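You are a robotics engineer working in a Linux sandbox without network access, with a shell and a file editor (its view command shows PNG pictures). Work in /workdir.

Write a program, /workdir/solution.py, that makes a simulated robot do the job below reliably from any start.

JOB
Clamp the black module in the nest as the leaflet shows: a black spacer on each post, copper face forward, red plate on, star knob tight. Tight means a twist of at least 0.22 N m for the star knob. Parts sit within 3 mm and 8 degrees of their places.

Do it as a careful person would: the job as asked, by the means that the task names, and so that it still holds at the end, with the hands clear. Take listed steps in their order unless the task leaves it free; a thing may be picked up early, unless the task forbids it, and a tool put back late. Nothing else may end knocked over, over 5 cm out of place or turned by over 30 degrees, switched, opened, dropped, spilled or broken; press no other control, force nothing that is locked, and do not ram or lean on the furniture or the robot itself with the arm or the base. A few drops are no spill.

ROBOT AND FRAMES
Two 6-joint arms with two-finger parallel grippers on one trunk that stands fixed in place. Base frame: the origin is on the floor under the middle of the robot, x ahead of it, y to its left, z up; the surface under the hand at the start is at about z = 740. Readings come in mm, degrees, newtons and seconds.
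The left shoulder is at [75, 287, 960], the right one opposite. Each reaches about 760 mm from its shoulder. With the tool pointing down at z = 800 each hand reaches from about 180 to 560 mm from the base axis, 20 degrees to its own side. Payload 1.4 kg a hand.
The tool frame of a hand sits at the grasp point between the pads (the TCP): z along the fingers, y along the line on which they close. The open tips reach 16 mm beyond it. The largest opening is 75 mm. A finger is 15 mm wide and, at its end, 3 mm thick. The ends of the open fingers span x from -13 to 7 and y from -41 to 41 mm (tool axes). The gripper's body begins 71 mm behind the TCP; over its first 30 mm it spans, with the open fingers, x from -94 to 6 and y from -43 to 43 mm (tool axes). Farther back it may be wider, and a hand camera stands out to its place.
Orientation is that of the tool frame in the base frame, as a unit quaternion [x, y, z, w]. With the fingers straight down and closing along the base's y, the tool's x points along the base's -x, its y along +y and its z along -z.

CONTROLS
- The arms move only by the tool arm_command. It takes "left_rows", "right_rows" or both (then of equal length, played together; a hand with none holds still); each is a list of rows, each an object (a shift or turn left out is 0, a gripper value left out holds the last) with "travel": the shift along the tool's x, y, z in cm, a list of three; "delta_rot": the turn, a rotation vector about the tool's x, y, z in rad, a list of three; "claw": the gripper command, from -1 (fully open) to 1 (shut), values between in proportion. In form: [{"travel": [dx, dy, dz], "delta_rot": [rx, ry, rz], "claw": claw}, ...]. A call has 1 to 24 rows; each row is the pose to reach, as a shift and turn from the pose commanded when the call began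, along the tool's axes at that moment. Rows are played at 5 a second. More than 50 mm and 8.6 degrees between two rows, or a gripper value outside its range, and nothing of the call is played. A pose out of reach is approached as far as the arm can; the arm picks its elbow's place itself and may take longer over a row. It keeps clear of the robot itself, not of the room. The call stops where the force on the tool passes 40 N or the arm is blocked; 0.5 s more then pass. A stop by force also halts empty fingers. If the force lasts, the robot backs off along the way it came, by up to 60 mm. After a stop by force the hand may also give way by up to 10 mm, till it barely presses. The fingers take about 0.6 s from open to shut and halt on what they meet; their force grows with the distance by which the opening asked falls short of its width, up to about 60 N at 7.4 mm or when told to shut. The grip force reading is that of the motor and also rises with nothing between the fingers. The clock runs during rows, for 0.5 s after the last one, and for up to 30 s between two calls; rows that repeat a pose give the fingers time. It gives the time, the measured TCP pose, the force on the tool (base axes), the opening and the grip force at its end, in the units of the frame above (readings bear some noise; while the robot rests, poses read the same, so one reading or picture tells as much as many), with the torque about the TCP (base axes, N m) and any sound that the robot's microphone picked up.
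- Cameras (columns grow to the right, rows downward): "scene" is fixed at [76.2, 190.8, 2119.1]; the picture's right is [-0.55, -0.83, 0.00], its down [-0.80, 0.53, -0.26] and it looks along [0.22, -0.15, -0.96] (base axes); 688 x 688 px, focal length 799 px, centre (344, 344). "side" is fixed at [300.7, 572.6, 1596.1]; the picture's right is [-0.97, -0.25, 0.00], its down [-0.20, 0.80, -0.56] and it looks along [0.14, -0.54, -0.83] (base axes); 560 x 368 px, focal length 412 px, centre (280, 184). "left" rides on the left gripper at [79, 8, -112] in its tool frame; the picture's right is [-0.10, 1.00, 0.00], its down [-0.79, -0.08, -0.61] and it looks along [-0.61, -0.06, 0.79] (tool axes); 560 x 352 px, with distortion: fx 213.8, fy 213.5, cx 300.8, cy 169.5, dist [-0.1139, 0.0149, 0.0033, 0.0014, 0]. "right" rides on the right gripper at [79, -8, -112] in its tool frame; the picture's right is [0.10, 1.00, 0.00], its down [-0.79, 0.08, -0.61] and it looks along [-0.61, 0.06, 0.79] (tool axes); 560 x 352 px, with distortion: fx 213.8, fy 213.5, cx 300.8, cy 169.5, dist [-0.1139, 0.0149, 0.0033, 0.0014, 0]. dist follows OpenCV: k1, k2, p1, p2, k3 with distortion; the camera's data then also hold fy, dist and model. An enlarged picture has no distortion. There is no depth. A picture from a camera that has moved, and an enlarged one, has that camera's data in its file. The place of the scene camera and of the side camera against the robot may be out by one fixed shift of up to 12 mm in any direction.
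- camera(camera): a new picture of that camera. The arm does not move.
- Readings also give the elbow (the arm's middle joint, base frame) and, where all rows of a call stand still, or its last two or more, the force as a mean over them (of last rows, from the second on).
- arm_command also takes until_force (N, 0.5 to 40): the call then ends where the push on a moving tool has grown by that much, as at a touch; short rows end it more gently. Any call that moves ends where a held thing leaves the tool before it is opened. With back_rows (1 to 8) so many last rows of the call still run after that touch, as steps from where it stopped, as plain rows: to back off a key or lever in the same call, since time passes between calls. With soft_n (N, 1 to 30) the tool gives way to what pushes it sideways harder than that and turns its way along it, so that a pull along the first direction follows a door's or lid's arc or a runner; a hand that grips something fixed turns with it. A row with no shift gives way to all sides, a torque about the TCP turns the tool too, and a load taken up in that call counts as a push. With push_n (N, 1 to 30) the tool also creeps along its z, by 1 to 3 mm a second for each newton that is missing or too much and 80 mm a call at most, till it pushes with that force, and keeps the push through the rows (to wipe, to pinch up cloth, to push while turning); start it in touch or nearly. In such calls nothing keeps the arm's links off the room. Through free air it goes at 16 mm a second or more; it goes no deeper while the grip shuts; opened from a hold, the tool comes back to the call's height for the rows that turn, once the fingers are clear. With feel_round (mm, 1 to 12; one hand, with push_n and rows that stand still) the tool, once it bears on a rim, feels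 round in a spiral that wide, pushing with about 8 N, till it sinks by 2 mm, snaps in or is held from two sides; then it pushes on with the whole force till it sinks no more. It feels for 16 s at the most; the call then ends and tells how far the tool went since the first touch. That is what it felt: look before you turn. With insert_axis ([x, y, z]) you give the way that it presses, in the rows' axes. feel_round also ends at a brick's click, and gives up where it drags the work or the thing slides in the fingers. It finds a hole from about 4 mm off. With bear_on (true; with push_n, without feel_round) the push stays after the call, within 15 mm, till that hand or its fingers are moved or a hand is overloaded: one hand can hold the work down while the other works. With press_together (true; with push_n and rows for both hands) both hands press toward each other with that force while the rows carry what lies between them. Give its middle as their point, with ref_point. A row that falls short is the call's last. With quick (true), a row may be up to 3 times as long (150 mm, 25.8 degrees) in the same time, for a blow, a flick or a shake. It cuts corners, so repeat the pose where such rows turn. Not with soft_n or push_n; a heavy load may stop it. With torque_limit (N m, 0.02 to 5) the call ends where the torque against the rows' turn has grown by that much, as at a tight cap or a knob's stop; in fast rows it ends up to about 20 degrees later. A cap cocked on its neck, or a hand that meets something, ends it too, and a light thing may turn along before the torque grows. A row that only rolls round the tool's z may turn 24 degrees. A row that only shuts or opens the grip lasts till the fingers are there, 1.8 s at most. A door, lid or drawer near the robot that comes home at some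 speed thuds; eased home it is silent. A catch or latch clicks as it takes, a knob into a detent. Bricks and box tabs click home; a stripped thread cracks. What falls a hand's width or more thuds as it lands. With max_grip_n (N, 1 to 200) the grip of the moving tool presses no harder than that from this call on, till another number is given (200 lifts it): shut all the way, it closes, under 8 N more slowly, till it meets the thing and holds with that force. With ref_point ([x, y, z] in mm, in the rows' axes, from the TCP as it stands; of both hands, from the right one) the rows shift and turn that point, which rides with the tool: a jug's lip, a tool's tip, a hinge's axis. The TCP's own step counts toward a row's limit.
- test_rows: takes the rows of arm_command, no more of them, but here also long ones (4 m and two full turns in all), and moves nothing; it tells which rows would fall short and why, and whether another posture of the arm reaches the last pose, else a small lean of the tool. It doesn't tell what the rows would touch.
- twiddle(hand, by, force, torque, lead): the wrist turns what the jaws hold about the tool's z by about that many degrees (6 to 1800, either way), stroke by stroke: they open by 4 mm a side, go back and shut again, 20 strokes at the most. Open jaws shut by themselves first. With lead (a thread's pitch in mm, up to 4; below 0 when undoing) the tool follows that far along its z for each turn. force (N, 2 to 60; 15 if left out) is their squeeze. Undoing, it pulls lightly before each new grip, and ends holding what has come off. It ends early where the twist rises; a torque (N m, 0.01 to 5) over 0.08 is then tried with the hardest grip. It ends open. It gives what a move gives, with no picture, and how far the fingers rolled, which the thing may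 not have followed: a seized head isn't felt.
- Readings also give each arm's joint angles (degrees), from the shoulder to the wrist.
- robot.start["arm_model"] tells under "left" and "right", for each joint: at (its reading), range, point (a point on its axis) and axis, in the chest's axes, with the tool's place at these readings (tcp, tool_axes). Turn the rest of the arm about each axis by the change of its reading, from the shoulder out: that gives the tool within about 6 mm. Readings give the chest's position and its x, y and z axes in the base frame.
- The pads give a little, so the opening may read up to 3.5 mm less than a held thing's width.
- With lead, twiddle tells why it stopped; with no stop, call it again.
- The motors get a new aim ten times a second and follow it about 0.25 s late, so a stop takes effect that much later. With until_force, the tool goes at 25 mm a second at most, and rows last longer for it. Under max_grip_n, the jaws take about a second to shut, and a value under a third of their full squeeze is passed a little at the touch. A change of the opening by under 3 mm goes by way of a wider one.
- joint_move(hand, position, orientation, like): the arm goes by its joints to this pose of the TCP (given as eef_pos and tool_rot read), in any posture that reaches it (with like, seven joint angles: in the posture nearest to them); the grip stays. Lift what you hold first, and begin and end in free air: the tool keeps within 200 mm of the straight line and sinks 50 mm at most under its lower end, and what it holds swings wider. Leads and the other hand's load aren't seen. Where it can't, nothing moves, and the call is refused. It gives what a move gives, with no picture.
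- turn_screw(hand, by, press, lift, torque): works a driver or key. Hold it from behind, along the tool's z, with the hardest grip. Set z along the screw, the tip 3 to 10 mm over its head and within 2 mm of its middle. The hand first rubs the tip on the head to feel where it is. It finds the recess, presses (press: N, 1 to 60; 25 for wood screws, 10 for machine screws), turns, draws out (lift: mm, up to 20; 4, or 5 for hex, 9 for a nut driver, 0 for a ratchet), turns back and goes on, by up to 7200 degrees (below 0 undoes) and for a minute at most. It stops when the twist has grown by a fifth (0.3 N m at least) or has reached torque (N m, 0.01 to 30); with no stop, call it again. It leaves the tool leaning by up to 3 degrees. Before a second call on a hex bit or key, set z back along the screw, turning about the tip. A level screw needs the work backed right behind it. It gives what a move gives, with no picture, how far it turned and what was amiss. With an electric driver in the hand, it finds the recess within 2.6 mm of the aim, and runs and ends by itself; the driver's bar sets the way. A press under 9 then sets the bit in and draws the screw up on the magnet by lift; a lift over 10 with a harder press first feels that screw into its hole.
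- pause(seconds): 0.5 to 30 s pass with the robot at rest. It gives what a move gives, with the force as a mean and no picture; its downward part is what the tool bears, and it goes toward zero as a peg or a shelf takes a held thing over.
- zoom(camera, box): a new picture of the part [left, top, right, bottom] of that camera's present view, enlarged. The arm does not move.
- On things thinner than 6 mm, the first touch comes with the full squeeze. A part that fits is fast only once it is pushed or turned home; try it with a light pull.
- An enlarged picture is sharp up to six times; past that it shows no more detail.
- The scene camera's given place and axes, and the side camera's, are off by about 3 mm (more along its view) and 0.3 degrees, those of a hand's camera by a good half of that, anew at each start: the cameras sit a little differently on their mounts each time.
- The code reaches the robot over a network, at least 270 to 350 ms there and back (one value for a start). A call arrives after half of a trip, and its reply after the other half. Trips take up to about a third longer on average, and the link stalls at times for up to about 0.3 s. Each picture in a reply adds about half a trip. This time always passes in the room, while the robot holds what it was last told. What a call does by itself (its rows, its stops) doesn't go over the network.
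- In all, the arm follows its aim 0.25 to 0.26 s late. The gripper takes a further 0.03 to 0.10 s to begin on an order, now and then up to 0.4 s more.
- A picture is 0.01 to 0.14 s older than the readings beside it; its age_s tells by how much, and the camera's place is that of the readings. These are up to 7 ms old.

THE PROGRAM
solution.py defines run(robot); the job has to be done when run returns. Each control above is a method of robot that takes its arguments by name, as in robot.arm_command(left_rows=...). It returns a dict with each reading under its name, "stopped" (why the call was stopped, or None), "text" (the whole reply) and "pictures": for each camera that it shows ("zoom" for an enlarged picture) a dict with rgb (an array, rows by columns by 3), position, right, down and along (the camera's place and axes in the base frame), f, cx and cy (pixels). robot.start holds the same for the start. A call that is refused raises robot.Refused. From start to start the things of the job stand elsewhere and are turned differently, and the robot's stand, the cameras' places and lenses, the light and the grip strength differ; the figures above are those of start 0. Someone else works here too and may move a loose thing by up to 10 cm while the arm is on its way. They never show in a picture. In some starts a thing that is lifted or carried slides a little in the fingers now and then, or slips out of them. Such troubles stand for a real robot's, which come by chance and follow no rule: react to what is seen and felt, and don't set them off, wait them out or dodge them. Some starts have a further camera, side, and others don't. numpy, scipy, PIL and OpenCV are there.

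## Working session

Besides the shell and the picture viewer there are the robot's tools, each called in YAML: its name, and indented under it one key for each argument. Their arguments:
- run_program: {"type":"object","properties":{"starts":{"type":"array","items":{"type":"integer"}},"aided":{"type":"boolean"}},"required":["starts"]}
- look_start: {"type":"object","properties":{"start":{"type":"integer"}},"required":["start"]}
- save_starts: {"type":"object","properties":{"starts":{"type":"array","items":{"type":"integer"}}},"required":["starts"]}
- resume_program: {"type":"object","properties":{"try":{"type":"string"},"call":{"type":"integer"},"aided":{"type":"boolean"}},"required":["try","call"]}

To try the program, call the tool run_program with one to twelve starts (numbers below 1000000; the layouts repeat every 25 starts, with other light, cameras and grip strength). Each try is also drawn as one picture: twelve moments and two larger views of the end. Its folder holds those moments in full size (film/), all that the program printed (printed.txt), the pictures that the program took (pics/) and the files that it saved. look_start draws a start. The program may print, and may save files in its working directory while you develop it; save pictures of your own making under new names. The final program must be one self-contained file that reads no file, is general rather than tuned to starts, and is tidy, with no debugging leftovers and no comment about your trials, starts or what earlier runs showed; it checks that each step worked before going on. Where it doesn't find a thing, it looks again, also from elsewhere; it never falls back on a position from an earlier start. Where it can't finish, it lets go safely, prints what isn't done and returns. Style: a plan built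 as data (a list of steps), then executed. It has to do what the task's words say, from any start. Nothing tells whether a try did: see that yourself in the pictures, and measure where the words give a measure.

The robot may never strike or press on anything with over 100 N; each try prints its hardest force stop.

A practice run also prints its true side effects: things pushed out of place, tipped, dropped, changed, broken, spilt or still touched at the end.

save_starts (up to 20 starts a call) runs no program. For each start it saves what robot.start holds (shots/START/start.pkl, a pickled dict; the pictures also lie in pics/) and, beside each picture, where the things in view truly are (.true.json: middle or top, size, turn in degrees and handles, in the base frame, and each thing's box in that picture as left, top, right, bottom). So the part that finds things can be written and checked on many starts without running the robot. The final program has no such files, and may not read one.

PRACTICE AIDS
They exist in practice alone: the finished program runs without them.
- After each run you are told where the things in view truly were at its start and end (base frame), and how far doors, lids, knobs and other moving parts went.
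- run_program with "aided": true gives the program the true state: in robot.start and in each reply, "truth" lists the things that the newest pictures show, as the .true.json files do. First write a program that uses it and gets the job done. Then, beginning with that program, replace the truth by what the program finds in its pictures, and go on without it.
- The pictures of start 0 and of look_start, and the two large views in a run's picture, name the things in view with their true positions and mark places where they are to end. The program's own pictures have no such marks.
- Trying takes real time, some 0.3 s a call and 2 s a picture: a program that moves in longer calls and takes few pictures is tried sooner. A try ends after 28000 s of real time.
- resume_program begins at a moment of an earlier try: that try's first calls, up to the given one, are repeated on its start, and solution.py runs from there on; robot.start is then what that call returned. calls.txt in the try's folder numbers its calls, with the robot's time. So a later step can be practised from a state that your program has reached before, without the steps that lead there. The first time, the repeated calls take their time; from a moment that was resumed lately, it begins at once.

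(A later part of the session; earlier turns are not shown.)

```bash
cd /workdir && cat src/50_bench.py src/60_planner.py src/70_skills.py
```

```text
# ---------------------------------------------------------------- what stands where

class Thing:
    def __init__(self, kind, T, fixed=False):
        self.kind, self.T, self.fixed = kind, T, fixed

    def cage(self, margin, T=None):
        """Points that enclose it with a margin."""
        low, high = self.kind.corners.min(0) - margin, self.kind.corners.max(0) + margin
        return apply(self.T if T is None else T, list(itertools.product(*zip(low, high))))


def on_table(T):
    return upright(T[0, 3], T[1, 3], TABLE_Z, yaw_of(T))


def lengthwise(points):
    """A pose on the table in the middle of these points, with x along them and to the right."""
    along = np.linalg.eigh(np.cov(points[:, :2].T))[1][:, 1]
    return upright(*points.mean(0)[:2], TABLE_Z, np.arctan2(along[1], along[0]) % np.pi - np.pi)


def greenness(rgb):
    return (rgb[..., 1] - (rgb[..., 0] + rgb[..., 2]) / 2) / (rgb[..., 1] + 40)


class Chart:
    """A view laid flat on the table, which shows where the table is bare."""
    CELL = 2.0

    def __init__(self, view):
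        self.view = view
        x, y = np.meshgrid(np.arange(180, 760, self.CELL), np.arange(-640, 640, self.CELL), indexing="ij")
        self.points = np.stack([x, y, np.full_like(x, TABLE_Z + 10)], -1)
        self.pixels = view.project(self.points)
        self.seen = view.inside(self.pixels, 2)
        self.rgb = cv2.GaussianBlur(view.sample(self.pixels), (0, 0), 0.7)
        green = greenness(self.rgb)
        surely = self.seen & (green > 0.07) & (self.rgb[..., 1] > self.rgb[..., 2] * 1.08)
        if surely.sum() < 2000:
            raise Trouble("the green table is not in view")
        self.bare = (self.seen & (green > 0.5 * np.median(green[surely])) & (self.rgb[..., 1] > self.rgb[..., 2])
                     & (self.rgb[..., 1] > 0.45 * np.median(self.rgb[surely, 1])))
        patches = label(binary_opening(self.bare, iterations=3))[0]
        self.table = patches == np.bincount(patches[patches > 0]).argmax()
        outline = cv2.convexHull(cv2.findNonZero(self.table.astype(np.uint8)))
        self.top = cv2.fillConvexPoly(np.zeros(x.shape, np.uint8), outline, 1) > 0

    def covered(self, scene):
        depth = self.view.cast(self.pixels[self.top], scene)[1]
        mask = np.zeros_like(self.top)
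        mask[self.top] = np.isfinite(depth)
        return mask

    def blobs(self, mask, least):
        """The patches of a mask with at least this area, largest first."""
        patches, count = label(binary_opening(mask & self.top & self.seen, iterations=2))
        areas = np.bincount(patches.ravel())[1:] * self.CELL ** 2
        return [patches == i + 1 for i in np.argsort(-areas) if areas[i] >= least]


class Bench:
    """The things found so far and the room that they leave."""

    def __init__(self):
        self.things, self.nest, self.spots = [], None, np.zeros((0, 3))

    def loose(self, kind):
        return [thing for thing in self.things if thing.kind is kind and not thing.fixed]

    def scene(self, *but):
        return [(thing.kind.solids, thing.T) for thing in self.things if thing not in but]

    def room(self, points, *but):
        """The least distance (up to 40 mm) of each set of points from the things."""
        out = np.full(points.shape[:-1], 40.0)
        for thing in self.things:
            if thing not in but:
                local = apply(inv(thing.T), points)
                for solid in thing.kind.bulk:
                    near = (np.abs(local - solid.middle) < np.ptp(solid.points, axis=0) / 2 + 40).all(-1)
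                    apart = (local[near] @ solid.planes[:, :3].T + solid.planes[:, 3]).max(-1)
                    out[near] = np.minimum(out[near], apart)
        return out.min(-1)

    def match(self, view, kind, guess, yaws, reach, others):
        """The best fit of a kind that stands within reach (mm) of a guess, turned by one of the yaws."""
        pixels = int(reach * view.f / max(apply(inv(view.T), guess[:3, 3])[2], 50)) + 2
        found = guess
        for turns, far in ((yaws, pixels), (np.array([-3, -1.5, 0, 1.5, 3] if kind.period else [0]) * DEG, 8 + pixels // 16)):
            slid, _ = sweep(view, kind.solids, [found @ upright(0, 0, 0, yaw) for yaw in turns], others, far)
            ray = apply(slid, (0, 0, kind.height / 2)) - view.T[:3, 3]
            found = shift(*ray * (guess[2, 3] - slid[2, 3]) / ray[2]) @ slid
        return Fit([view], kind.solids, found, spread((8, 8, 6), (0.5, 0.5, 6 if kind.period else 0.01)), others)

    def find_nest(self, chart, closer):
        dark = chart.rgb.max(-1) < 0.4 * np.median(chart.rgb[chart.table, 1])
        blobs = [blob for blob in chart.blobs(dark, 1500) if blob.sum() * chart.CELL ** 2 < 5000]
        for blob in sorted(blobs, key=lambda blob: chart.bare[binary_dilation(blob, iterations=4)].mean()):
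            guess = lengthwise(chart.points[blob]) @ shift(y=18)
            fit = self.match(closer(Thing(NEST, guess).cage(30)), NEST, guess, np.arange(-6, 7, 4) * DEG, 25, [])
            if fit.share > 0.6:
                self.nest = Thing(NEST, on_table(fit.T), fixed=True)
                self.things.append(self.nest)
                leaflet = max((self.match(chart.view, LEAFLET, self.nest.T @ shift(x, 85), np.arange(-15, 16, 5) * DEG,
                                          45, self.scene()[:1]) for x in range(-160, 161, 80)), key=lambda fit: fit.count)
                self.things.append(Thing(LEAFLET, on_table(leaflet.T), fixed=True))
                return

    def identify(self, view, points, red):
        """The part that best explains these points of a chart, or None."""
        guess, others = lengthwise(points), self.scene()
        extent = np.linalg.norm(points - points.mean(0), axis=1).max()
        found = []
        for kind in [PLATE] if red else [kind for kind in (SPACER, KNOB, MODULE) if kind.radius < 1.6 * extent + 4]:
            yaws = {SPACER: [0], KNOB: range(0, 60, 10)}.get(kind, range(-18, 19, 6))
            for flip in (0, np.pi) if kind.period > np.pi else (0,):
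                reach = np.clip(extent - kind.radius, 0, 60) + 16
                fit = self.match(view, kind, guess, flip + np.array(yaws) * DEG, reach, others)
                if fit.share > 0.5 and fit.count >= 12 and abs(fit.T[2, 3] - TABLE_Z) < 25:
                    agrees = agreement(view, kind.solids, fit.T, others)
                    if agrees > 0.8 and self.room(apply(on_table(fit.T), [(0, 0, 8)])) > 3:
                        found.append((fit.count * fit.share * agrees ** 4, Thing(kind, on_table(fit.T))))
        return max(found, key=lambda item: item[0])[1] if found else None

    def survey(self, view, closer):
        """Adds the things that a view shows on the table; closer gives an enlarged view of some points."""
        chart = Chart(view)
        if self.nest is None:
            self.find_nest(chart, closer)
        if self.nest is None:
            return
        if not len(self.spots):
            self.spots = chart.points[::12, ::12][binary_erosion(chart.top, iterations=30)[::12, ::12]]
        for thing in [thing for thing in self.things if not thing.fixed]:
            shown = chart.covered([(thing.kind.solids, thing.T)]) & chart.seen
            if shown.any() and chart.bare[shown].mean() > 0.5:
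                self.things.remove(thing)
        done = np.zeros_like(chart.top)
        for _ in range(14):
            known = binary_dilation(chart.covered(self.scene()), iterations=3)
            blobs = [blob for blob in chart.blobs(~chart.bare & ~known & ~done, 110)
                     if (chart.bare | known)[binary_dilation(blob, iterations=4) & ~blob].mean() > 0.5]
            if not blobs:
                return
            points = chart.points[blobs[0]]
            red = np.median(greenness(chart.rgb[blobs[0]])) < -0.35
            thing = self.identify(closer(np.r_[points + (25, 25, 30), points - (25, 25, 10)]), points, red)
            if thing is not None:
                self.things.append(thing)
            else:
                done |= blobs[0]


# ---------------------------------------------------------------- choosing grips and ways

CARRY_Z = TABLE_Z + STUD_TOP + 10
TILTS = np.array([0, 10, 20, 27, 33, 38]) * DEG
OPENING = 11.0


def filled(solids, spacing):
    """Points spread through some solids."""
    pairs = [pair for solid in solids for pair in itertools.combinations(solid.points, 2)]
    points = np.concatenate([np.linspace(a, b, 2 + int(norm(a - b) / spacing)) for a, b in pairs])
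    return points[np.unique((points / spacing).round(), axis=0, return_index=True)[1]]


FINGER = np.r_[fingers(0)[2].points, filled(fingers(0)[2:3], 4.5), filled(fingers(0)[3:], 13)]
BODY = filled([box((-94, 6), (-62, 62), (-100, -54), BLACK), box((58, 100), (-28, 28), (-135, -92), BLACK)], 21)


def hand_points(gap):
    finger = FINGER + (0, gap / 2, 0)
    return np.r_[finger, finger * (1, -1, 1), BODY]


def placed(Ts, points):
    """The points under each of many poses."""
    return points @ np.swapaxes(Ts[..., :3, :3], -1, -2) + Ts[..., None, :3, 3]


class Grips:
    """The ways to hold a kind: tool poses in its frame, for each turn and tilt."""

    def __init__(self, middle, tips, widths):
        self.widths = np.array(list(widths.values()), float)
        self.T = np.array([[self.grip(turn * DEG, tilt, middle, tips) for tilt in TILTS] for turn in widths])

    @staticmethod
    def grip(turn, tilt, middle, tips):
        R = pointing(turn, tilt)
        pinch = R @ (-2, 0, 9)
        return pose(R, (middle[0] - pinch[0], middle[1] - pinch[1], tips - (FINGER @ R.T)[:, 2].min()))


GRIPS = {SPACER: Grips((0, 0), 3.5, dict.fromkeys(range(0, 360, 15), 22)),
         KNOB: Grips((0, 0), 20.5, dict.fromkeys(range(0, 360, 60), 35)),
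         MODULE: Grips((0, 0), 29.5, {0: 20, 180: 20}),
         PLATE: Grips((0, -10), 9.0, {90: 60, 270: 60, 0: 10, 180: 10})}


def costs(bench, arm, thing, T, *but):
    """What each grip costs with a thing at pose T: inf where it is out of reach or has no room."""
    grips = GRIPS[thing.kind]
    tools = T @ grips.T
    above = shift(z=CARRY_Z - T[2, 3]) @ tools
    q = arm.roughly(tools)
    slack = np.minimum(arm.chain.slack(q), arm.chain.slack(arm.roughly(above)))
    cost = np.full(slack.shape, np.inf)
    for turn in np.flatnonzero((slack > 3).any(1)):
        tilts = np.flatnonzero(slack[turn] > 3)
        points = placed(tools[turn, tilts], hand_points(grips.widths[turn] + OPENING))
        room = np.minimum(bench.room(points, thing, *but), bench.room(points + (0, 0, 25), thing, *but))
        cost[turn, tilts] = np.where(room > 1.5, 30 / np.clip(room, 1, 15), np.inf)
    return cost + 60 / np.clip(slack, 1, 25) + (TILTS / (20 * DEG)) ** 2 + (q[..., 5] / 1.2) ** 2 + 6 * q[..., 4] ** 2


class Transfer:
    """The cheapest way for one arm to take a thing from one pose and set it down at another."""

    def __init__(self, arm, thing, goal, take, leave):
        if thing.kind.period < np.pi:
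            total = take[:, None] + leave[None]
        else:
            total = np.where(np.eye(len(take), dtype=bool)[..., None], (take + leave)[:, None], np.inf)
        first, second, tilt = np.unravel_index(total.argmin(), total.shape)
        grips = GRIPS[thing.kind]
        self.arm, self.thing, self.cost = arm, thing, total.min()
        self.grip, self.width = grips.T[first, tilt], grips.widths[first]
        self.goal = goal @ grips.T[second, tilt] @ inv(self.grip)
        self.final = False


def choose(bench, arms, things, goal):
    """The next transfer that brings one of the things to a goal, by way of a free spot if need be."""
    take = {(arm, thing): costs(bench, arm, thing, thing.T) for arm in arms for thing in things}
    leave = {arm: costs(bench, arm, things[0], goal) for arm in arms}
    best = min((Transfer(arm, thing, goal, cost, leave[arm]) for (arm, thing), cost in take.items()), key=lambda t: t.cost)
    best.final = True
    if best.cost < 30:
        return best
    kind = things[0].kind
    yaws = np.arange(0, 360, 20) * DEG if kind.period > np.pi else [0]
    thing = min(take, key=lambda key: take[key].min())[1]
    body = filled(kind.bulk, 12)
    tried = 0
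    for x, y, _ in sorted(bench.spots, key=lambda spot: np.hypot(spot[0] - 340, spot[1] - 0.3 * thing.T[1, 3])):
        spots = np.array([upright(x, y, TABLE_Z, yaw) for yaw in yaws])
        spots = spots[bench.room(placed(spots, body), thing) > 20]
        for spot in spots:
            there = {arm: costs(bench, arm, thing, spot) for arm in arms}
            onward = min(Transfer(arm, thing, goal, there[arm], leave[arm]).cost for arm in arms)
            for arm in arms:
                relay = Transfer(arm, thing, spot, take[arm, thing], there[arm])
                relay.cost += onward
                if relay.cost < best.cost and onward < 29:
                    best = relay
        tried += len(spots) > 0
        if tried >= 8 and np.isfinite(best.cost):
            break
    if not np.isfinite(best.cost):
        raise Trouble(f"no grip brings the {kind.name} to its place")
    return best


def route(bench, arm, goal, gap):
    """Readings along a free way from where the arm is to a true pose."""
    points, but = hand_points(gap), ()
    if arm.held is not None:
        points, but = np.r_[points, apply(arm.grip, filled(arm.held.kind.bulk, 12))], (arm.held,)
    start = arm.T
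    ways = []
    for back, up in ((0, 0), (30, 20), (70, 30), (120, 50)):
        corners = [start, shift(-back, 0, up) @ start, shift(-back, 0, up) @ goal, goal] if back else [start, goal]
        if min(arm.chain.slack(arm.readings(T)) for T in corners[1:-1] or [goal]) < -2:
            continue
        Ts = []
        for A, B in zip(corners, corners[1:]):
            first, last = arm.readings(A), arm.readings(B)
            count = 2 + int(max(norm(A[:3, 3] - B[:3, 3]) / 26, np.abs(last - first).max() / (5.5 * DEG)))
            for part in eased(count):
                T = arm.truly(first + (last - first) * part)
                Ts.append(shift(z=A[2, 3] + (B[2, 3] - A[2, 3]) * part - T[2, 3]) @ T)
        room = bench.room(placed(np.array(Ts), points), *but)
        ways.append((room.min(), Ts))
        if room.min() >= min(10, room[0] - 1, room[-1] - 1):
            break
    room, Ts = max(ways, key=lambda way: way[0], default=(0, []))
    if room < 2:
        raise Trouble("no free way for the arm")
    return [arm.readings(T) for T in Ts]


def viewpoints(bench, arm, target):
    """Tool poses, clear of everything, from which the hand's camera sees a point."""
    Ts = []
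    for yaw, tilt, away in itertools.product(range(-120, 121, 20), (-10, 5, 20, 35), (200, 260, 320)):
        R = pointing(yaw * DEG, tilt * DEG)
        Ts.append(pose(R, target - R @ (arm.mount[:3, 3] + away * np.array([-0.4, 0, 0.917]))))
    Ts = np.array(Ts)
    Ts = Ts[(arm.chain.slack(arm.roughly(Ts)) > 10) & (Ts[:, 2, 3] > CARRY_Z + 35)]
    return Ts[bench.room(placed(Ts, hand_points(75))) > 39]


# ---------------------------------------------------------------- skills

HOLD_SIGMA = {SPACER: spread((1, 0.3, 1), (0.5, 0.5, 0.01)), KNOB: spread((1, 0.3, 1), (0.5, 0.5, 0.5)),
              MODULE: spread((1, 0.3, 1), (0.5, 0.5, 0.5)), PLATE: spread((1, 0.3, 1), (0.5, 0.5, 0.5))}


class Worker:
    def __init__(self, robot):
        self.robot, self.bench = robot, Bench()
        self.arms = [Arm(robot, name) for name in ("left", "right")]
        self.cameras = [Camera(robot, name) for name in ("scene", "side") if name in robot.start["pictures"]]
        self.busy = None

    # ---- moving

    def rest_pose(self, arm):
        turn = np.sign(arm.chain.base[1]) * 65 * DEG
        return pose(pointing(turn, 0), arm.chain.base + 215 * np.array([np.cos(turn), np.sin(turn), 0]))

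    def park(self):
        if self.busy is not None:
            self.travel(self.busy, self.rest_pose(self.busy))
        self.busy = None

    def rise(self, arm):
        lowest = apply(arm.T, FINGER)[:, 2].min()
        if arm.held is not None:
            lowest = apply(arm.T @ arm.grip, arm.held.kind.corners)[:, 2].min()
        if lowest < CARRY_Z - 3:
            arm.line(shift(z=CARRY_Z - lowest) @ arm.T, 18)

    def travel(self, arm, goal, gap=None):
        if self.busy is not arm:
            self.park()
        self.busy = arm
        if not arm.command_known:
            arm.jump(arm.readings(shift(z=8) @ arm.T))
        stopped = arm.play(arm.leading(route(self.bench, arm, goal, arm.gap if gap is None else gap)), gap)
        if stopped:
            raise Trouble(f"the {arm.name} arm stopped on its way: {stopped}")

    # ---- looking

    def in_the_way(self, arm, *but):
        """All that a hand's camera may see besides the given things."""
        scene = self.bench.scene(arm.held, *but) + [(fingers(arm.gap, UNKNOWN, 1.0), arm.T)]
        if arm.held is not None and arm.held not in but:
            scene.append((arm.held.kind.solids, arm.T @ arm.grip))
        return scene

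    def survey(self):
        self.park()
        for camera in self.cameras[:1]:
            self.bench.survey(camera.picture(), camera.picture)

    def calibrate(self, arm):
        """Learns where the arm and its fingers truly are, from views of the nest in unlike postures."""
        nest = self.bench.nest
        options = viewpoints(self.bench, arm, apply(nest.T, (0, 0, 25)))
        postures, tried, views = arm.roughly(options), [], []
        while len(arm.sightings) < 5 and len(tried) < min(9, len(options)):
            apart = np.linalg.norm(postures[:, None] - postures[tried], axis=2).min(1) if tried else arm.chain.slack(postures)
            tried.append(apart.argmax())
            self.travel(arm, options[tried[-1]], 60)
            doubt = 20 if len(arm.sightings) > 1 else 45
            view = arm.look(np.r_[nest.cage(doubt / 2), apply(arm.T, [(0, -45, 0), (0, 45, 0)])])
            others = self.in_the_way(arm, nest)[-1:]
            guesses = [shift(*view.T[:3, 2] * deeper) @ nest.T @ upright(0, 0, 0, yaw * DEG)
                       for deeper in (-doubt / 2, 0, doubt / 2) for yaw in (-4, 0, 4)]
            found, _ = sweep(view, NEST.solids, guesses, others, int(doubt * view.f / 200))
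            fit = Fit([view], NEST.solids, found, spread(20, 4), others, reaches=(16, 10, 6, 3, 3))
            if fit.share > 0.55 and fit.count > 60:
                arm.sightings.append((arm.q.copy(), nest.T @ inv(fit.T) @ view.T))
                arm.calibrate()
            view.T = arm.mount
            views.append(view)
        if len(arm.sightings) < 3:
            raise Trouble(f"the {arm.name} hand's camera does not find the nest")
        tips = Fit(views, fingers(arm.gap), np.eye(4), spread(2, 0.001), reaches=(8, 5, 3))
        arm.mount = inv(tips.T) @ arm.mount
        arm.calibrate()

    def sight(self, arm, thing, T, reach):
        """Where the hand's camera sees a loose thing that should stand within reach of pose T."""
        view, kind = arm.look(thing.cage(reach + 4, T)), thing.kind
        others = self.in_the_way(arm, thing)
        if reach > 6:
            fit = self.bench.match(view, kind, T, np.array([-6, 0, 6] if kind.period else [0]) * DEG, reach, others)
        else:
            fit = Fit([view], kind.solids, T, spread(2, (0.5, 0.5, 1 if kind.period else 0.01)), others)
        if fit.share < 0.6 or fit.count < 20 or agreement(view, kind.solids, fit.T, others) < 0.8:
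            self.bench.things.remove(thing)
            raise Trouble(f"the {kind.name} is not where it was seen")
        return upright(*fit.T[:3, 3], yaw_of(fit.T))

    def sight_nest(self, arm, T, doubt, *closer):
        """Where the hand's camera sees the nest, by its own edges and those of the parts on its posts."""
        nest = self.bench.nest
        views = [arm.look(nest.cage(0, T)), *closer]
        on_posts = [thing for thing in self.bench.things if thing.fixed and thing.kind in (SPACER, PLATE)]
        solids = NEST.solids + [solid.moved(inv(nest.T) @ thing.T) for thing in on_posts for solid in thing.kind.solids]
        others = [(part, T @ inv(nest.T) @ at) for part, at in self.bench.scene(arm.held, nest, *on_posts)]
        others += self.in_the_way(arm, *[thing for thing in self.bench.things if thing is not arm.held])
        fit = Fit(views, solids, T, spread(doubt, 0.4), others, reaches=(8, 5, 3, 2))
        if fit.share < 0.5 or fit.count < 15:
            raise Trouble("the nest is not seen clearly")
        return fit.T

    def sight_held(self, arm):
        thing = arm.held
        view = arm.look(thing.cage(4, arm.T @ arm.grip))
        fit = Fit([view], thing.kind.solids, arm.T @ arm.grip, HOLD_SIGMA[thing.kind], self.in_the_way(arm, thing))
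        arm.grip = inv(arm.T) @ fit.T

    # ---- handling

    def pick(self, transfer):
        arm, thing, grip = transfer.arm, transfer.thing, transfer.grip
        gap = transfer.width + OPENING
        self.travel(arm, shift(z=CARRY_Z - TABLE_Z) @ thing.T @ grip, min(gap + 20, 75))
        seen = self.sight(arm, thing, thing.T, 30)
        clear = thing.kind.height + 6 - apply(grip, FINGER)[:, 2].min()
        arm.line(shift(z=clear) @ seen @ grip, gap=gap)
        seen = self.sight(arm, thing, seen, 5)
        thing.T = on_table(seen)
        arm.reach(shift(z=2) @ seen @ grip, 2.0, 2, step=8)
        arm.reach(seen @ grip, 1.0, 2)
        seen = self.sight(arm, thing, seen, 5)
        off = between(arm.T, seen @ grip)
        arm.play([arm.command] * 5, [gap - 5, transfer.width, 0, 0, 0])
        if abs(arm.gap - transfer.width + 1.5) > 4:
            raise Trouble(f"the fingers closed to {arm.gap:.0f} mm on the {thing.kind.name}")
        arm.held, arm.grip = thing, nudge(off * (1, 0, 1, 0, 1, 0)) @ inv(grip)
        self.sight_held(arm)
        self.rise(arm)

    def let_go(self, arm):
        thing = arm.held
        arm.open(arm.gap + OPENING + 1.5)
        arm.held = None
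        self.rise(arm)

    def set_down(self, transfer):
        arm, thing = transfer.arm, transfer.thing
        self.travel(arm, shift(z=CARRY_Z - TABLE_Z) @ transfer.goal @ inv(arm.grip))
        self.sight_held(arm)
        arm.line(shift(z=8) @ transfer.goal @ inv(arm.grip))
        arm.line(shift(z=-5) @ transfer.goal @ inv(arm.grip), 4)
        thing.T = on_table(arm.T @ arm.grip)
        self.let_go(arm)

    def insert(self, transfer, entry):
        """Lowers the held part onto its place; entry is the height above it at which it meets the nest."""
        arm, thing = transfer.arm, transfer.thing
        place = inv(self.bench.nest.T) @ transfer.goal
        nest = self.bench.nest.T

        def tool(height):
            return nest @ shift(z=height) @ place @ inv(arm.grip)

        def error():
            return apply(inv(nest) @ arm.T @ arm.grip, (0, 0, 0)) - place[:3, 3]

        self.travel(arm, tool(max(CARRY_Z - transfer.goal[2, 3], entry + 12)))
        nest = self.sight_nest(arm, nest, 4)
        self.sight_held(arm)
        arm.reach(tool(entry + 3), 1.2, 3, step=8)
        for _ in range(3):
            nest = self.sight_nest(arm, nest, 1.5)
            note("above", error())
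            if norm(error()[:2]) < 0.5:
                break
            arm.trim(arm.grip[:3, 3], tool(entry + 3))
        note("trimmed", error())
        self.sight_held(arm)
        arm.line(tool(entry - 6), 3)
        note("entered", error(), arm.force)
        self.sight_held(arm)
        arm.line(tool(-2), 6)
        note("seated", error(), arm.force)
        nest = self.sight_nest(arm, nest, 1.5)
        self.sight_held(arm)
        note("seen", error(), arm.force)
        thing.T, thing.fixed = transfer.goal, True

    def fetch(self, kind, place):
        """Takes a loose part into a hand that can bring it to its place."""
        for _ in range(3):
            transfer = choose(self.bench, self.arms, self.bench.loose(kind), self.bench.nest.T @ place)
            note("transfer", kind.name, transfer.arm.name, transfer.final, round(np.arccos(-transfer.grip[2, 2]) / DEG), transfer.cost)
            self.pick(transfer)
            if transfer.final:
                return transfer
            self.set_down(transfer)
        raise Trouble(f"the {kind.name} cannot be brought within reach")
```

```bash
cd /workdir && for f in dev/debug.py dev/lib.py dev/mk.py dev/mont.py dev/p1.py dev/p2.py /tmp/h.py; do echo "#### $f"; cat $f; done; ls runs/013_start5 runs/011_start5 | head -120; cat runs/013_start5/log.txt
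```

```text
#### dev/debug.py
import os,time,pickle,sys
np.set_printoptions(suppress=True,precision=1,linewidth=200)
_log=open('log.txt','w'); _n=[0]; _clock=[0]
def note(*a):
    print(f'[{_clock[0]}]',*[round(x,2) if isinstance(x,float) else x for x in a],file=_log,flush=True)
_Fit=Fit
class Fit(_Fit):
    def __init__(self,views,solids,guess,*a,**k):
        _Fit.__init__(self,views,solids,guess,*a,**k)
        fr=sys._getframe(1); who=fr.f_code.co_name
        if who=='match': who=fr.f_back.f_code.co_name
        if who in('identify','find_nest','<genexpr>'): return
        _n[0]+=1; v=views[0]
        im=np.ascontiguousarray((255*(v.rgb[:,:,::-1]/255)**.7).astype(np.uint8))
        if self.count:
            i=0
            for o in self.outlines:
                if o.view is v:
                    for p,g in zip(v.project(apply(self.T,o.points)),self.good[i:i+len(o.points)]):
                        cv2.circle(im,tuple(int(x) for x in (p-.5)*16),14,(0,255,0) if g else (255,0,255),-1,cv2.LINE_AA,4)
                i+=len(o.points)
        cv2.putText(im,f'{_n[0]} {who} {self.share:.2f}',(4,14),0,.5,(0,255,255),1)
        cv2.imwrite(f'f{_n[0]:03d}.jpg',im)
        pickle.dump((v.T,v.f,v.centre,guess,self.T,_clock[0]),open(f'f{_n[0]:03d}.pkl','wb'))
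        note(' fit',_n[0],who,self.share,self.count,between(guess,self.T)/[1,1,1,DEG,DEG,DEG],np.array2string(self.sigma[:3],precision=2))
class _Spy:
    def __init__(s,r): s.r=r; s.start=r.start; s.Refused=r.Refused
    def __getattr__(s,n):
        def f(**k):
            out=getattr(s.r,n)(**k); _clock[0]+=1
            if out.get('stopped'): note('STOPPED',out['stopped'])
            for l in out['text'].split('\n'):
                if 'sound' in l or 'heard' in l: note('SOUND',l)
            return out
        return f
import base64,zlib
_KINDS={k.name:k for k in(NEST,LEAFLET,SPACER,MODULE,PLATE,KNOB)}
_ARM=('errors','mount','given_mount','command','command_known','q','gap','sightings','grip')
def save_state(w,extra=None):
    st=w.robot.start
    start={k:v for k,v in st.items() if k not in('pictures','truth','text')}
    start['pictures']={c:{**p,'rgb':np.zeros(p['rgb'].shape,np.uint8)} for c,p in st['pictures'].items()}
    d=dict(start=start,clock=_clock[0],things=[(t.kind.name,t.T,t.fixed) for t in w.bench.things],spots=w.bench.spots,busy=w.busy and w.busy.name,extra=extra,
           arms=[{k:getattr(a,k) for k in _ARM} for a in w.arms],held=[w.bench.things.index(a.held) if a.held in w.bench.things else None for a in w.arms])
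    open(f'state{_clock[0]}.b64','wb').write(base64.b64encode(zlib.compress(pickle.dumps(d)))); note('STATE',extra)
def load_state(robot,text):
    d=pickle.loads(zlib.decompress(base64.b64decode(text))); r=_Spy(robot); r.start=d['start']; w=Worker(r); _clock[0]=d['clock']
    w.bench.things=[Thing(_KINDS[n],T,f) for n,T,f in d['things']]; w.bench.nest=w.bench.things[0]; w.bench.spots=d['spots']
    for a,s,h in zip(w.arms,d['arms'],d['held']):
        a.__dict__.update(s); a.held=None if h is None else w.bench.things[h]
        if a.name==d['busy']: w.busy=a
    return w,d['extra']
#### dev/lib.py
import glob,os,sys,pickle,json,time
_src=''.join(open(f).read() for f in sorted(glob.glob('/workdir/src/*.py')))
exec(compile(_src,'/workdir/build.py','exec'))
open('/workdir/build.py','w').write(_src)
sys.path.insert(0,'/workdir/dev')
from mont import mont
np.set_printoptions(suppress=True,precision=2,linewidth=170)
def load(path):
    p=json.load(open(path.replace('.png','.json')))
    p['rgb']=cv2.imread(path)[:,:,::-1].copy()
    return p
def draw(view,fits=(),k=2,gamma=.7,wire=()):
    im=cv2.resize((255*(view.rgb[:,:,::-1]/255)**gamma).astype(np.uint8),None,fx=k,fy=k,interpolation=cv2.INTER_CUBIC)
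    for solids,T in wire:
        for s in solids:
            for e in s.edges:
                if (apply(inv(view.T)@T,e)[:,2]<10).any(): continue
                a,b=np.clip((view.project(apply(T,e))*k-.5)*16,-1e6,1e6).astype(int)
                cv2.line(im,tuple(map(int,a)),tuple(map(int,b)),(255,255,0),1,cv2.LINE_AA,4)
    for f in fits:
        i=0
        for o in f.outlines:
            n=len(o.points)
            if o.view is view:
                for p,g in zip(view.project(apply(f.T,o.points)),f.good[i:i+n]):
                    cv2.circle(im,tuple(int(x) for x in (p*k-.5)*16),20,(0,255,0) if g else (255,0,255),-1,cv2.LINE_AA,4)
            i+=n
    return im
def Tread(r,h): return pose(Rotation.from_quat(r[h+'_tool_rot']).as_matrix(),r[h+'_eef_pos'])
def fitrec(run,n,skip=0):
    T,f,c,guess,Tf,clock=pickle.load(open(f'/workdir/runs/{run}/f{n:03d}.pkl','rb'))
    L=[l.split() for l in open(f'/workdir/runs/{run}/calls.txt') if l[0].isdigit()]
    after=sum(1 for l in L if l[3]=='zoom' and int(l[0])>clock)
    p=sorted(glob.glob(f'/workdir/runs/{run}/pics/*_zoom.png'))[-1-after]
    v=View(load(p),T); assert abs(v.f-f)<.2,(v.f,f)
    return v,guess,Tf
def fits(run):
    return [(int(l.split()[2]),l.split()[3],int(l.split()[0][1:-1])) for l in open(f'/workdir/runs/{run}/log.txt') if ' fit ' in l]
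#### dev/mk.py
"""usage: mk.py [extra dev files or state.b64...]  -> solution.py = src + extras"""
import glob,sys
s=''.join(open(f).read() for f in sorted(glob.glob('/workdir/src/*.py')))
for f in sys.argv[1:]: s+='\n\n'+(f'STATE={open(f).read()!r}' if f.endswith('.b64') else open(f).read())
compile(s,'solution.py','exec'); open('/workdir/solution.py','w').write(s); print(len(s.splitlines()),'lines')
#### dev/mont.py
import sys,cv2,numpy as np
def mont(imgs,cols,out,scale=1.0,labels=None):
    imgs=[cv2.imread(i) if isinstance(i,str) else i for i in imgs]
    if scale!=1: imgs=[cv2.resize(i,None,fx=scale,fy=scale,interpolation=cv2.INTER_AREA if scale<1 else cv2.INTER_CUBIC) for i in imgs]
    h=max(i.shape[0] for i in imgs); w=max(i.shape[1] for i in imgs)
    rows=(len(imgs)+cols-1)//cols
    M=np.zeros((rows*h,cols*w,3),np.uint8)
    for k,i in enumerate(imgs):
        r,c=divmod(k,cols); M[r*h:r*h+i.shape[0],c*w:c*w+i.shape[1]]=i
        if labels: cv2.putText(M,str(labels[k]),(c*w+4,r*h+16),cv2.FONT_HERSHEY_SIMPLEX,0.5,(0,255,255),1,cv2.LINE_AA)
    cv2.imwrite(out,M)
if __name__=='__main__':
    out,cols,scale=sys.argv[1],int(sys.argv[2]),float(sys.argv[3])
    mont(sys.argv[4:],cols,out,scale,[ '/'.join(s.split('/')[-3:]).replace('/pics','') for s in sys.argv[4:]])
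#### dev/p1.py
def run(robot):
    w=Worker(_Spy(robot))
    for a in w.arms: a.jump(a.readings(w.rest_pose(a)))
    w.survey()
    for a in w.arms:
        w.calibrate(a); note('cal',a.errors[:3],a.errors[3:9]/DEG,a.errors[9:]/DEG*10,np.array([between(a.truly(q),T@inv(a.mount))/[1,1,1,DEG,DEG,DEG] for q,T in a.sightings]).std(0))
    for kind,place,entry in [(SPACER,shift(x,y,DECK),27) for x,y in POSTS]+[(MODULE,shift(0,-18,10),26),(PLATE,shift(0,0,DECK+16),19),(KNOB,shift(*STUD,DECK+22),13)]:
        save_state(w,kind.name)
        for k in range(3):
            try: t=w.fetch(kind,place); break
            except Trouble as e: note('TROUBLE',e); w.rise(w.busy); w.survey()
        if kind is KNOB: save_state(w,t.goal); return
        w.insert(t,entry); w.let_go(t.arm)
    w.park()
#### dev/p2.py
def run(robot):
    w,goal=load_state(robot,STATE); arm=w.busy; nest=w.bench.nest.T; yaw0=yaw_of(inv(nest)@goal)
    def tool(yaw,h): return nest@upright(*STUD,DECK+22+h,yaw0+yaw*DEG)@inv(arm.grip)
    def err():
        T=inv(nest@shift(*STUD,DECK+22))@arm.T@arm.grip
        return np.r_[T[:3,3],wrap(yaw_of(T)-yaw0)/DEG,tilt_of(T)/DEG,arm.gap],arm.force,np.array2string(arm.moment,precision=2)
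    def push(mm):
        q=arm.q; return arm.readings(shift(z=-mm)@arm.T)-q
    def look(h):
        v=arm.look(arm.held.cage(8,arm.T@arm.grip)); K=nest@upright(*STUD,DECK+22+h,yaw0-30*DEG)
        f=Fit([v],KNOB.solids,K,spread((1,1,3),(1.5,1.5,5)),w.in_the_way(arm,arm.held)); note('knob',between(nest@upright(*STUD,DECK+22,yaw0-30*DEG),f.T)/[1,1,1,DEG,DEG,DEG])
    w.travel(arm,tool(30,30)); w.sight_held(arm); nest=w.sight_nest(arm,nest,4)
    arm.reach(tool(30,22),1.2,3,step=8); nest=w.sight_nest(arm,nest,1.5); note(*err())
    arm.trim(arm.grip[:3,3],tool(30,22)); note(*err())
    for h in(15,11):
        arm.line(tool(30,h),3); note('down',h,*err())
    h=err()[0][2]
    for k in range(10):
        if k:
            path=[arm.readings(tool(y,h)) for y in np.linspace(-30,30,10)[1:]]; arm.play(arm.leading(path)); note('back',*err())
            arm.play([arm.command]*3,[30,0,0]); note('shut',*err())
        deep=7 if k<6 else 0
        path=[arm.readings(tool(y,h-deep)) for y in np.linspace(30,-30,10)]; arm.play(arm.leading(path),torque_limit=0.4)
        note('turned',*err()); q=arm.q
        if k in(0,1,2,5):
            arm.line(tool(-30,err()[0][2]+6),3); note(' pulled',*err())
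            arm.line(tool(-30,h-3),3); note(' again',*err())
        h=min(h,err()[0][2])
        arm.play([arm.q]*4,[0,0,48,48]); note('open',*err())
        if k in(0,1,5,9): look(h)
    save_state(w,(nest,yaw0,h))
#### /tmp/h.py
import sys; sys.path.insert(0,'/workdir/dev')
from lib import *
class R: pass
NY={0:(505,25),1:(455,25),2:(455,-75),3:(455,-75),4:(505,-125),5:(555,-75),6:(555,-125),7:(455,-75),8:(505,-75),9:(505,25),10:(455,25),11:(455,25),12:(505,25),13:(455,25),14:(555,-75)}
KN={'sample module':MODULE,'clamp plate':PLATE,'nest spacer':SPACER,'star knob':KNOB}
def world(st):
    r=R(); r.start=pickle.load(open(f'/workdir/shots/{st}/start.pkl','rb')); A=[Arm(r,h) for h in('left','right')]
    f=f'/tmp/w{st}.pkl'
    if not os.path.exists(f):
        v=View(r.start['pictures']['scene']); b=Bench()
        try: b.find_nest(Chart(v),lambda p:v)
        except Exception as e: print(e)
        pickle.dump([t.T for t in b.things],open(f,'wb'))
    Ts=pickle.load(open(f,'rb')); b=Bench()
    if not Ts: Ts=[upright(*NY[st],740,-np.pi/2)]; Ts.append(Ts[0]@shift(y=85))
    b.nest=Thing(NEST,Ts[0],True); b.things=[b.nest,Thing(LEAFLET,Ts[1],True)]; seen=set()
    for c in('scene','side','left','right'):
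        f=f'/workdir/shots/{st}/pics/000_{c}.true.json'
        if os.path.exists(f):
            for t in json.load(open(f))['things']:
                if t['name'] in KN and tuple(t['centre']) not in seen: seen.add(tuple(t['centre'])); b.things.append(Thing(KN[t['name']],upright(*t['centre'][:2],740,t['yaw']*DEG)))
    b.spots=apply(b.nest.T,[(x,y,0) for x in range(-370,371,24) for y in range(-145,150,24)])
    return b,A
if __name__=='__main__':
  for st in range(15):
    b,A=world(st); N=b.nest.T; t0=time.time(); out=[]
    for kind,goal in [(SPACER,shift(x,y,DECK)) for x,y in POSTS]+[(MODULE,shift(0,-18,9)),(PLATE,shift(0,0,DECK+16)),(KNOB,shift(*STUD,DECK+22))]:
        for k in range(3):
            if not b.loose(kind): break
            try: t=choose(b,A,b.loose(kind),N@goal)
            except Trouble as e: out.append(kind.name[:2]+':FAIL'); break
            out.append(f"{kind.name[:2]}{'' if t.final else '>'}{t.arm.name[0].upper()}{round(np.arccos(-t.grip[2,2])/DEG)}/{t.cost:.0f}"); t.thing.T=t.goal
            if t.final: t.thing.fixed=True; break
    print(st,N[:2,3].round(),round(time.time()-t0,1),*out,[len(viewpoints(b,a,apply(N,(0,0,25)))) for a in A])
runs/011_start5:
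calls.txt
f001.jpg
f001.pkl
f002.jpg
f002.pkl
f003.jpg
f003.pkl
f004.jpg
f004.pkl
f005.jpg
f005.pkl
f006.jpg
f006.pkl
f007.jpg
f007.pkl
f008.jpg
f008.pkl
f009.jpg
f009.pkl
f010.jpg
f010.pkl
f011.jpg
f011.pkl
f012.jpg
f012.pkl
f013.jpg
f013.pkl
f014.jpg
f014.pkl
f015.jpg
f015.pkl
f016.jpg
f016.pkl
f017.jpg
f017.pkl
f018.jpg
f018.pkl
f019.jpg
f019.pkl
f020.jpg
f020.pkl
f021.jpg
f021.pkl
f022.jpg
f022.pkl
f023.jpg
f023.pkl
f024.jpg
f024.pkl
f025.jpg
f025.pkl
f026.jpg
f026.pkl
f027.jpg
f027.pkl
f028.jpg
f028.pkl
f029.jpg
f029.pkl
f030.jpg
f030.pkl
f031.jpg
f031.pkl
f032.jpg
f032.pkl
f033.jpg
f033.pkl
f034.jpg
f034.pkl
f035.jpg
f035.pkl
f036.jpg
f036.pkl
f037.jpg
f037.pkl
f038.jpg
f038.pkl
f039.jpg
f039.pkl
f040.jpg
f040.pkl
f041.jpg
f041.pkl
f042.jpg
f042.pkl
f043.jpg
f043.pkl
f044.jpg
f044.pkl
f045.jpg
f045.pkl
f046.jpg
f046.pkl
f047.jpg
f047.pkl
f048.jpg
f048.pkl
f049.jpg
f049.pkl
f050.jpg
f050.pkl
f051.jpg
f051.pkl
f052.jpg
f052.pkl
f053.jpg
f053.pkl
f054.jpg
f054.pkl
f055.jpg
f055.pkl
f056.jpg
f056.pkl
f057.jpg
f057.pkl
f058.jpg
f058.pkl
f059.jpg
f059.pkl
[254]  fit 1 sight_held 0.84 59 [ 0.3 -0.   0.5  0.1  0.1  0. ] [0.25 0.28 0.19]
[255]  fit 2 sight_nest 0.83 217 [ 0.7  1.3 -0.5  0.2  0.1  0. ] [0.34 0.11 0.39]
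[259]  fit 3 sight_nest 0.84 217 [ 0.1  0.3  0.8  0.3  0.  -0.1] [0.33 0.11 0.36]
[259] [ 0.7  2.1 22.  29.9  0.2 35.4] [-2.9 -1.5 -1.6] [ 0.01 -0.06  0.07]
[260] [-0.2 -1.5 22.  30.1  0.7 35.4] [-3.8 -0.8 -1.5] [ 0.02 -0.02  0.02]
[261] down 15 [-0.2 -2.5 15.2 30.1  0.6 35.4] [4.6 1.9 0.4] [ 0.02  0.03 -0.03]
[262] down 11 [ 0.3  0.1 15.1 29.9  0.2 35.4] [3.3 0.8 1.8] [ 0.01  0.07 -0.01]
[263] turned [  0.1  -0.    6.7 -28.6   0.6  35.4] [-2.8 -1.7 -0.3] [-0.51  0.31  0.09]
[264]  pulled [  1.9   0.8   7.  -29.9   0.4  35.4] [-9.4 -4.8 -3.1] [-0.28 -0.21  0.07]
[265]  again [ -0.3   0.1   7.8 -30.2   0.3  35.4] [-5.9 -2.7 -4.3] [-0.08 -0.4   0.03]
[266] open [  0.5   0.5   7.  -30.2   0.4  48.5] [-0.7  0.3 -0.8] [ 0.03 -0.02 -0.02]
[267]  fit 4 look 1.0 103 [ 0.6  0.5 -1.2  0.2  0.3  0.2] [0.34 0.44 0.26]
[267] knob [0.6 0.5 6.6 0.2 0.3 0.2]
[268] back [-0.8 -0.4  6.7 30.   0.3 48.5] [-11.5  -3.6  -1.2] [-0.05 -0.06 -0.03]
[269] shut [-0.5  0.1  7.1 30.   0.2 35.5] [-4.4 -0.1  0. ] [-0.07 -0.04  0.  ]
[270] STOPPED stopped in row 3 (right hand): the torque grew by the amount asked; the commanded pose is now the measured one
[270] turned [-1.5 -0.2  7.3 28.4  0.6 35.5] [-8.4 -2.  -2.6] [ 0.04  0.54 -0.08]
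[271]  pulled [ -0.7  -0.4   7.  -28.3   0.8  35.5] [-10.   -5.5  -2.8] [-0.05 -0.3   0.1 ]
[272]  again [  1.3   1.    7.5 -28.6   0.5  35.3] [8.4 4.7 1.3] [-0.35  0.36  0.03]
[273] open [  1.2   0.8   7.2 -27.8   0.6  48.5] [1.5 1.3 0.2] [-0.02  0.02 -0.02]
[274]  fit 5 look 1.0 104 [ 0.8  0.8 -0.9  0.1  0.3  2. ] [0.35 0.44 0.26]
[274] knob [0.8 0.8 6.6 0.1 0.3 2. ]
[275] back [-1.  -0.8  6.9 31.1  0.4 48.5] [-9.6 -2.  -0.8] [ 0.   -0.01 -0.08]
[276] shut [-0.4  0.2  7.  31.1  0.3 35.6] [-3.5 -0.6 -0.2] [-0.12 -0.02 -0.09]
[277] turned [ -0.2   0.2   6.5 -27.8   1.   35.6] [-5.2 -3.   0.7] [-0.38  0.27  0.13]
[278]  pulled [  1.5   0.9   6.6 -28.5   0.8  35.6] [-7.3 -3.4 -0.4] [-0.13 -0.23  0.08]
[279]  again [  1.6   1.3   7.1 -28.7   0.7  35.6] [ 2.9  2.1 -0.3] [-0.19 -0.13  0.09]
[280] open [  1.8   1.2   6.9 -28.1   0.9  48.2] [-3.7 -1.  -0.7] [ 0.   -0.02 -0.05]
[281] back [-0.2 -0.2  6.7 30.9  0.6 48.2] [-8.7 -3.1 -1.2] [ 0.   -0.07 -0.06]
[282] shut [-0.2 -0.1  6.8 31.3  0.6 35.7] [-12.3  -4.4   0. ] [ 0.04 -0.33 -0.08]
[283] turned [  0.4   0.2   6.3 -28.2   0.8  35.5] [-1.7 -1.2  2.9] [-0.22  0.08  0.14]
[284] open [  0.7   0.4   6.6 -27.3   1.   47.4] [0.3 1.1 0.1] [ 0.   -0.01  0.01]
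[285] back [-1.6 -1.1  5.8 31.   0.4 47.4] [-11.   -3.1  -1. ] [-0.02 -0.04 -0.06]
[286] shut [-0.5  0.3  6.3 31.1  0.5 35.7] [-2.6 -0.9  1.3] [-0.11 -0.07  0.  ]
[287] STOPPED stopped in row 8 (right hand): the torque grew by the amount asked; the commanded pose is now the measured one
[287] turned [-0.6  0.6  6.4 -4.9  0.9 35.7] [-1.4 -1.6 -0.6] [ 0.08  0.08 -0.1 ]
[288] open [-0.7  0.6  6.4 -4.9  1.  47.6] [ 0.8 -0.7  0.2] [-0.03 -0.02 -0.04]
[289] back [-1.6 -1.2  5.3 30.4  0.  47.6] [-0.9 -0.1 -0.3] [-0.05  0.   -0.05]
[290] shut [-0.8  0.2  4.8 30.3  0.2 39.6] [-3.7 -1.3  0.2] [-0.13 -0.08 -0.04]
[291] turned [  0.8   1.    4.2 -28.6   1.1  39.6] [-8.9 -3.1  0.6] [-0.39  0.05  0.09]
[292]  pulled [  1.6   1.4   5.9 -29.3   0.8  39.6] [-2.7 -1.9 -3.8] [-0.41 -0.19  0.02]
[293]  again [  1.3   1.4   5.5 -29.3   0.7  39.6] [7.4 3.1 0.8] [-0.39  0.08  0.01]
[294] open [  1.1   1.2   5.1 -29.1   0.9  48.4] [-4.6 -1.8 -1.4] [-0.01 -0.09 -0.05]
[295]  fit 6 look 0.1 10 [ 0.2  0.2  0.  -0.3  0.2 -0.2] [0.72 0.83 0.5 ]
[295] knob [ 0.2  0.2  5.5 -0.3  0.2 -0.2]
[296] back [-1.1 -1.3  4.7 30.3  0.1 48.4] [-13.4  -3.4  -0.8] [-0.03 -0.03 -0.07]
[297] shut [-0.5 -0.1  4.7 30.3  0.1 39.2] [-2.8 -0.8  0.8] [-0.07  0.02 -0.04]
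[298] turned [  0.8   0.4   4.6 -28.3   1.   39.2] [-4.7 -2.6 -0.8] [-0.48  0.19  0.09]
[299] open [  0.4   0.5   5.  -28.    1.2  48.4] [2.1 0.4 0.8] [ 0.01  0.03 -0.04]
[300] back [-1.6 -1.   3.6 30.1  0.1 48.4] [-2.  -1.1 -0.5] [-0.03 -0.04 -0.04]
[301] shut [-0.8  0.4  3.2 30.4  0.4 39.5] [-8.8 -2.8  0.2] [-0.06 -0.24 -0.03]
[302] turned [  1.    0.9   3.1 -28.6   1.1  39.7] [-5.9 -3.8 -0.5] [-0.37  0.02  0.12]
[303] open [  0.6   0.9   3.3 -28.4   1.3  47.6] [4.8 2.4 0.2] [-0.01  0.02  0.02]
[304] back [-1.4 -1.8  2.8 30.2  0.1 47.6] [-12.4  -4.1  -1.3] [ 0.04 -0.05 -0.03]
[305] shut [-0.3 -0.   2.5 30.3  0.2 39.9] [2.5 1.6 2.2] [-0.13  0.05 -0.01]
[306] turned [  0.9   0.1   2.1 -28.9   1.   39.9] [-6.5 -2.9 -0.2] [-0.44  0.01  0.09]
[307] open [  0.6   0.2   2.5 -28.6   1.2  47.4] [1.8 0.9 0.5] [-0.03  0.   -0.04]
[308] back [-2.3 -0.8  1.1 30.3  0.2 47.4] [-11.   -3.5  -0.2] [ 0.01 -0.03 -0.06]
[309] shut [-1.   0.7  1.2 30.7  0.3 39.6] [-8.  -1.6  0. ] [-0.08 -0.42 -0.09]
[310] turned [  0.9   1.3   0.9 -28.9   1.2  39.6] [-9.6 -4.9 -0.6] [-0.32 -0.34  0.13]
[311] open [  1.    0.8   0.4 -28.6   1.4  47.5] [2.9 1.5 1.5] [-0.02  0.06 -0.05]
[312]  fit 7 look 0.29 27 [ 0.1 -0.1  1.8  0.4 -0.1 -0.2] [0.53 0.72 0.44]
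[312] knob [ 0.1 -0.1  2.7  0.4 -0.1 -0.2]
[312] STATE (array([[  0. ,   1. ,  -0. , 546.6],
       [ -1. ,   0. ,  -0. , -65. ],
       [ -0. ,   0. ,   1. , 740.3],
       [  0. ,   0. ,   0. ,   1. ]]), np.float64(3.905820179809117e-17), np.float64(0.8879387555597944))
```

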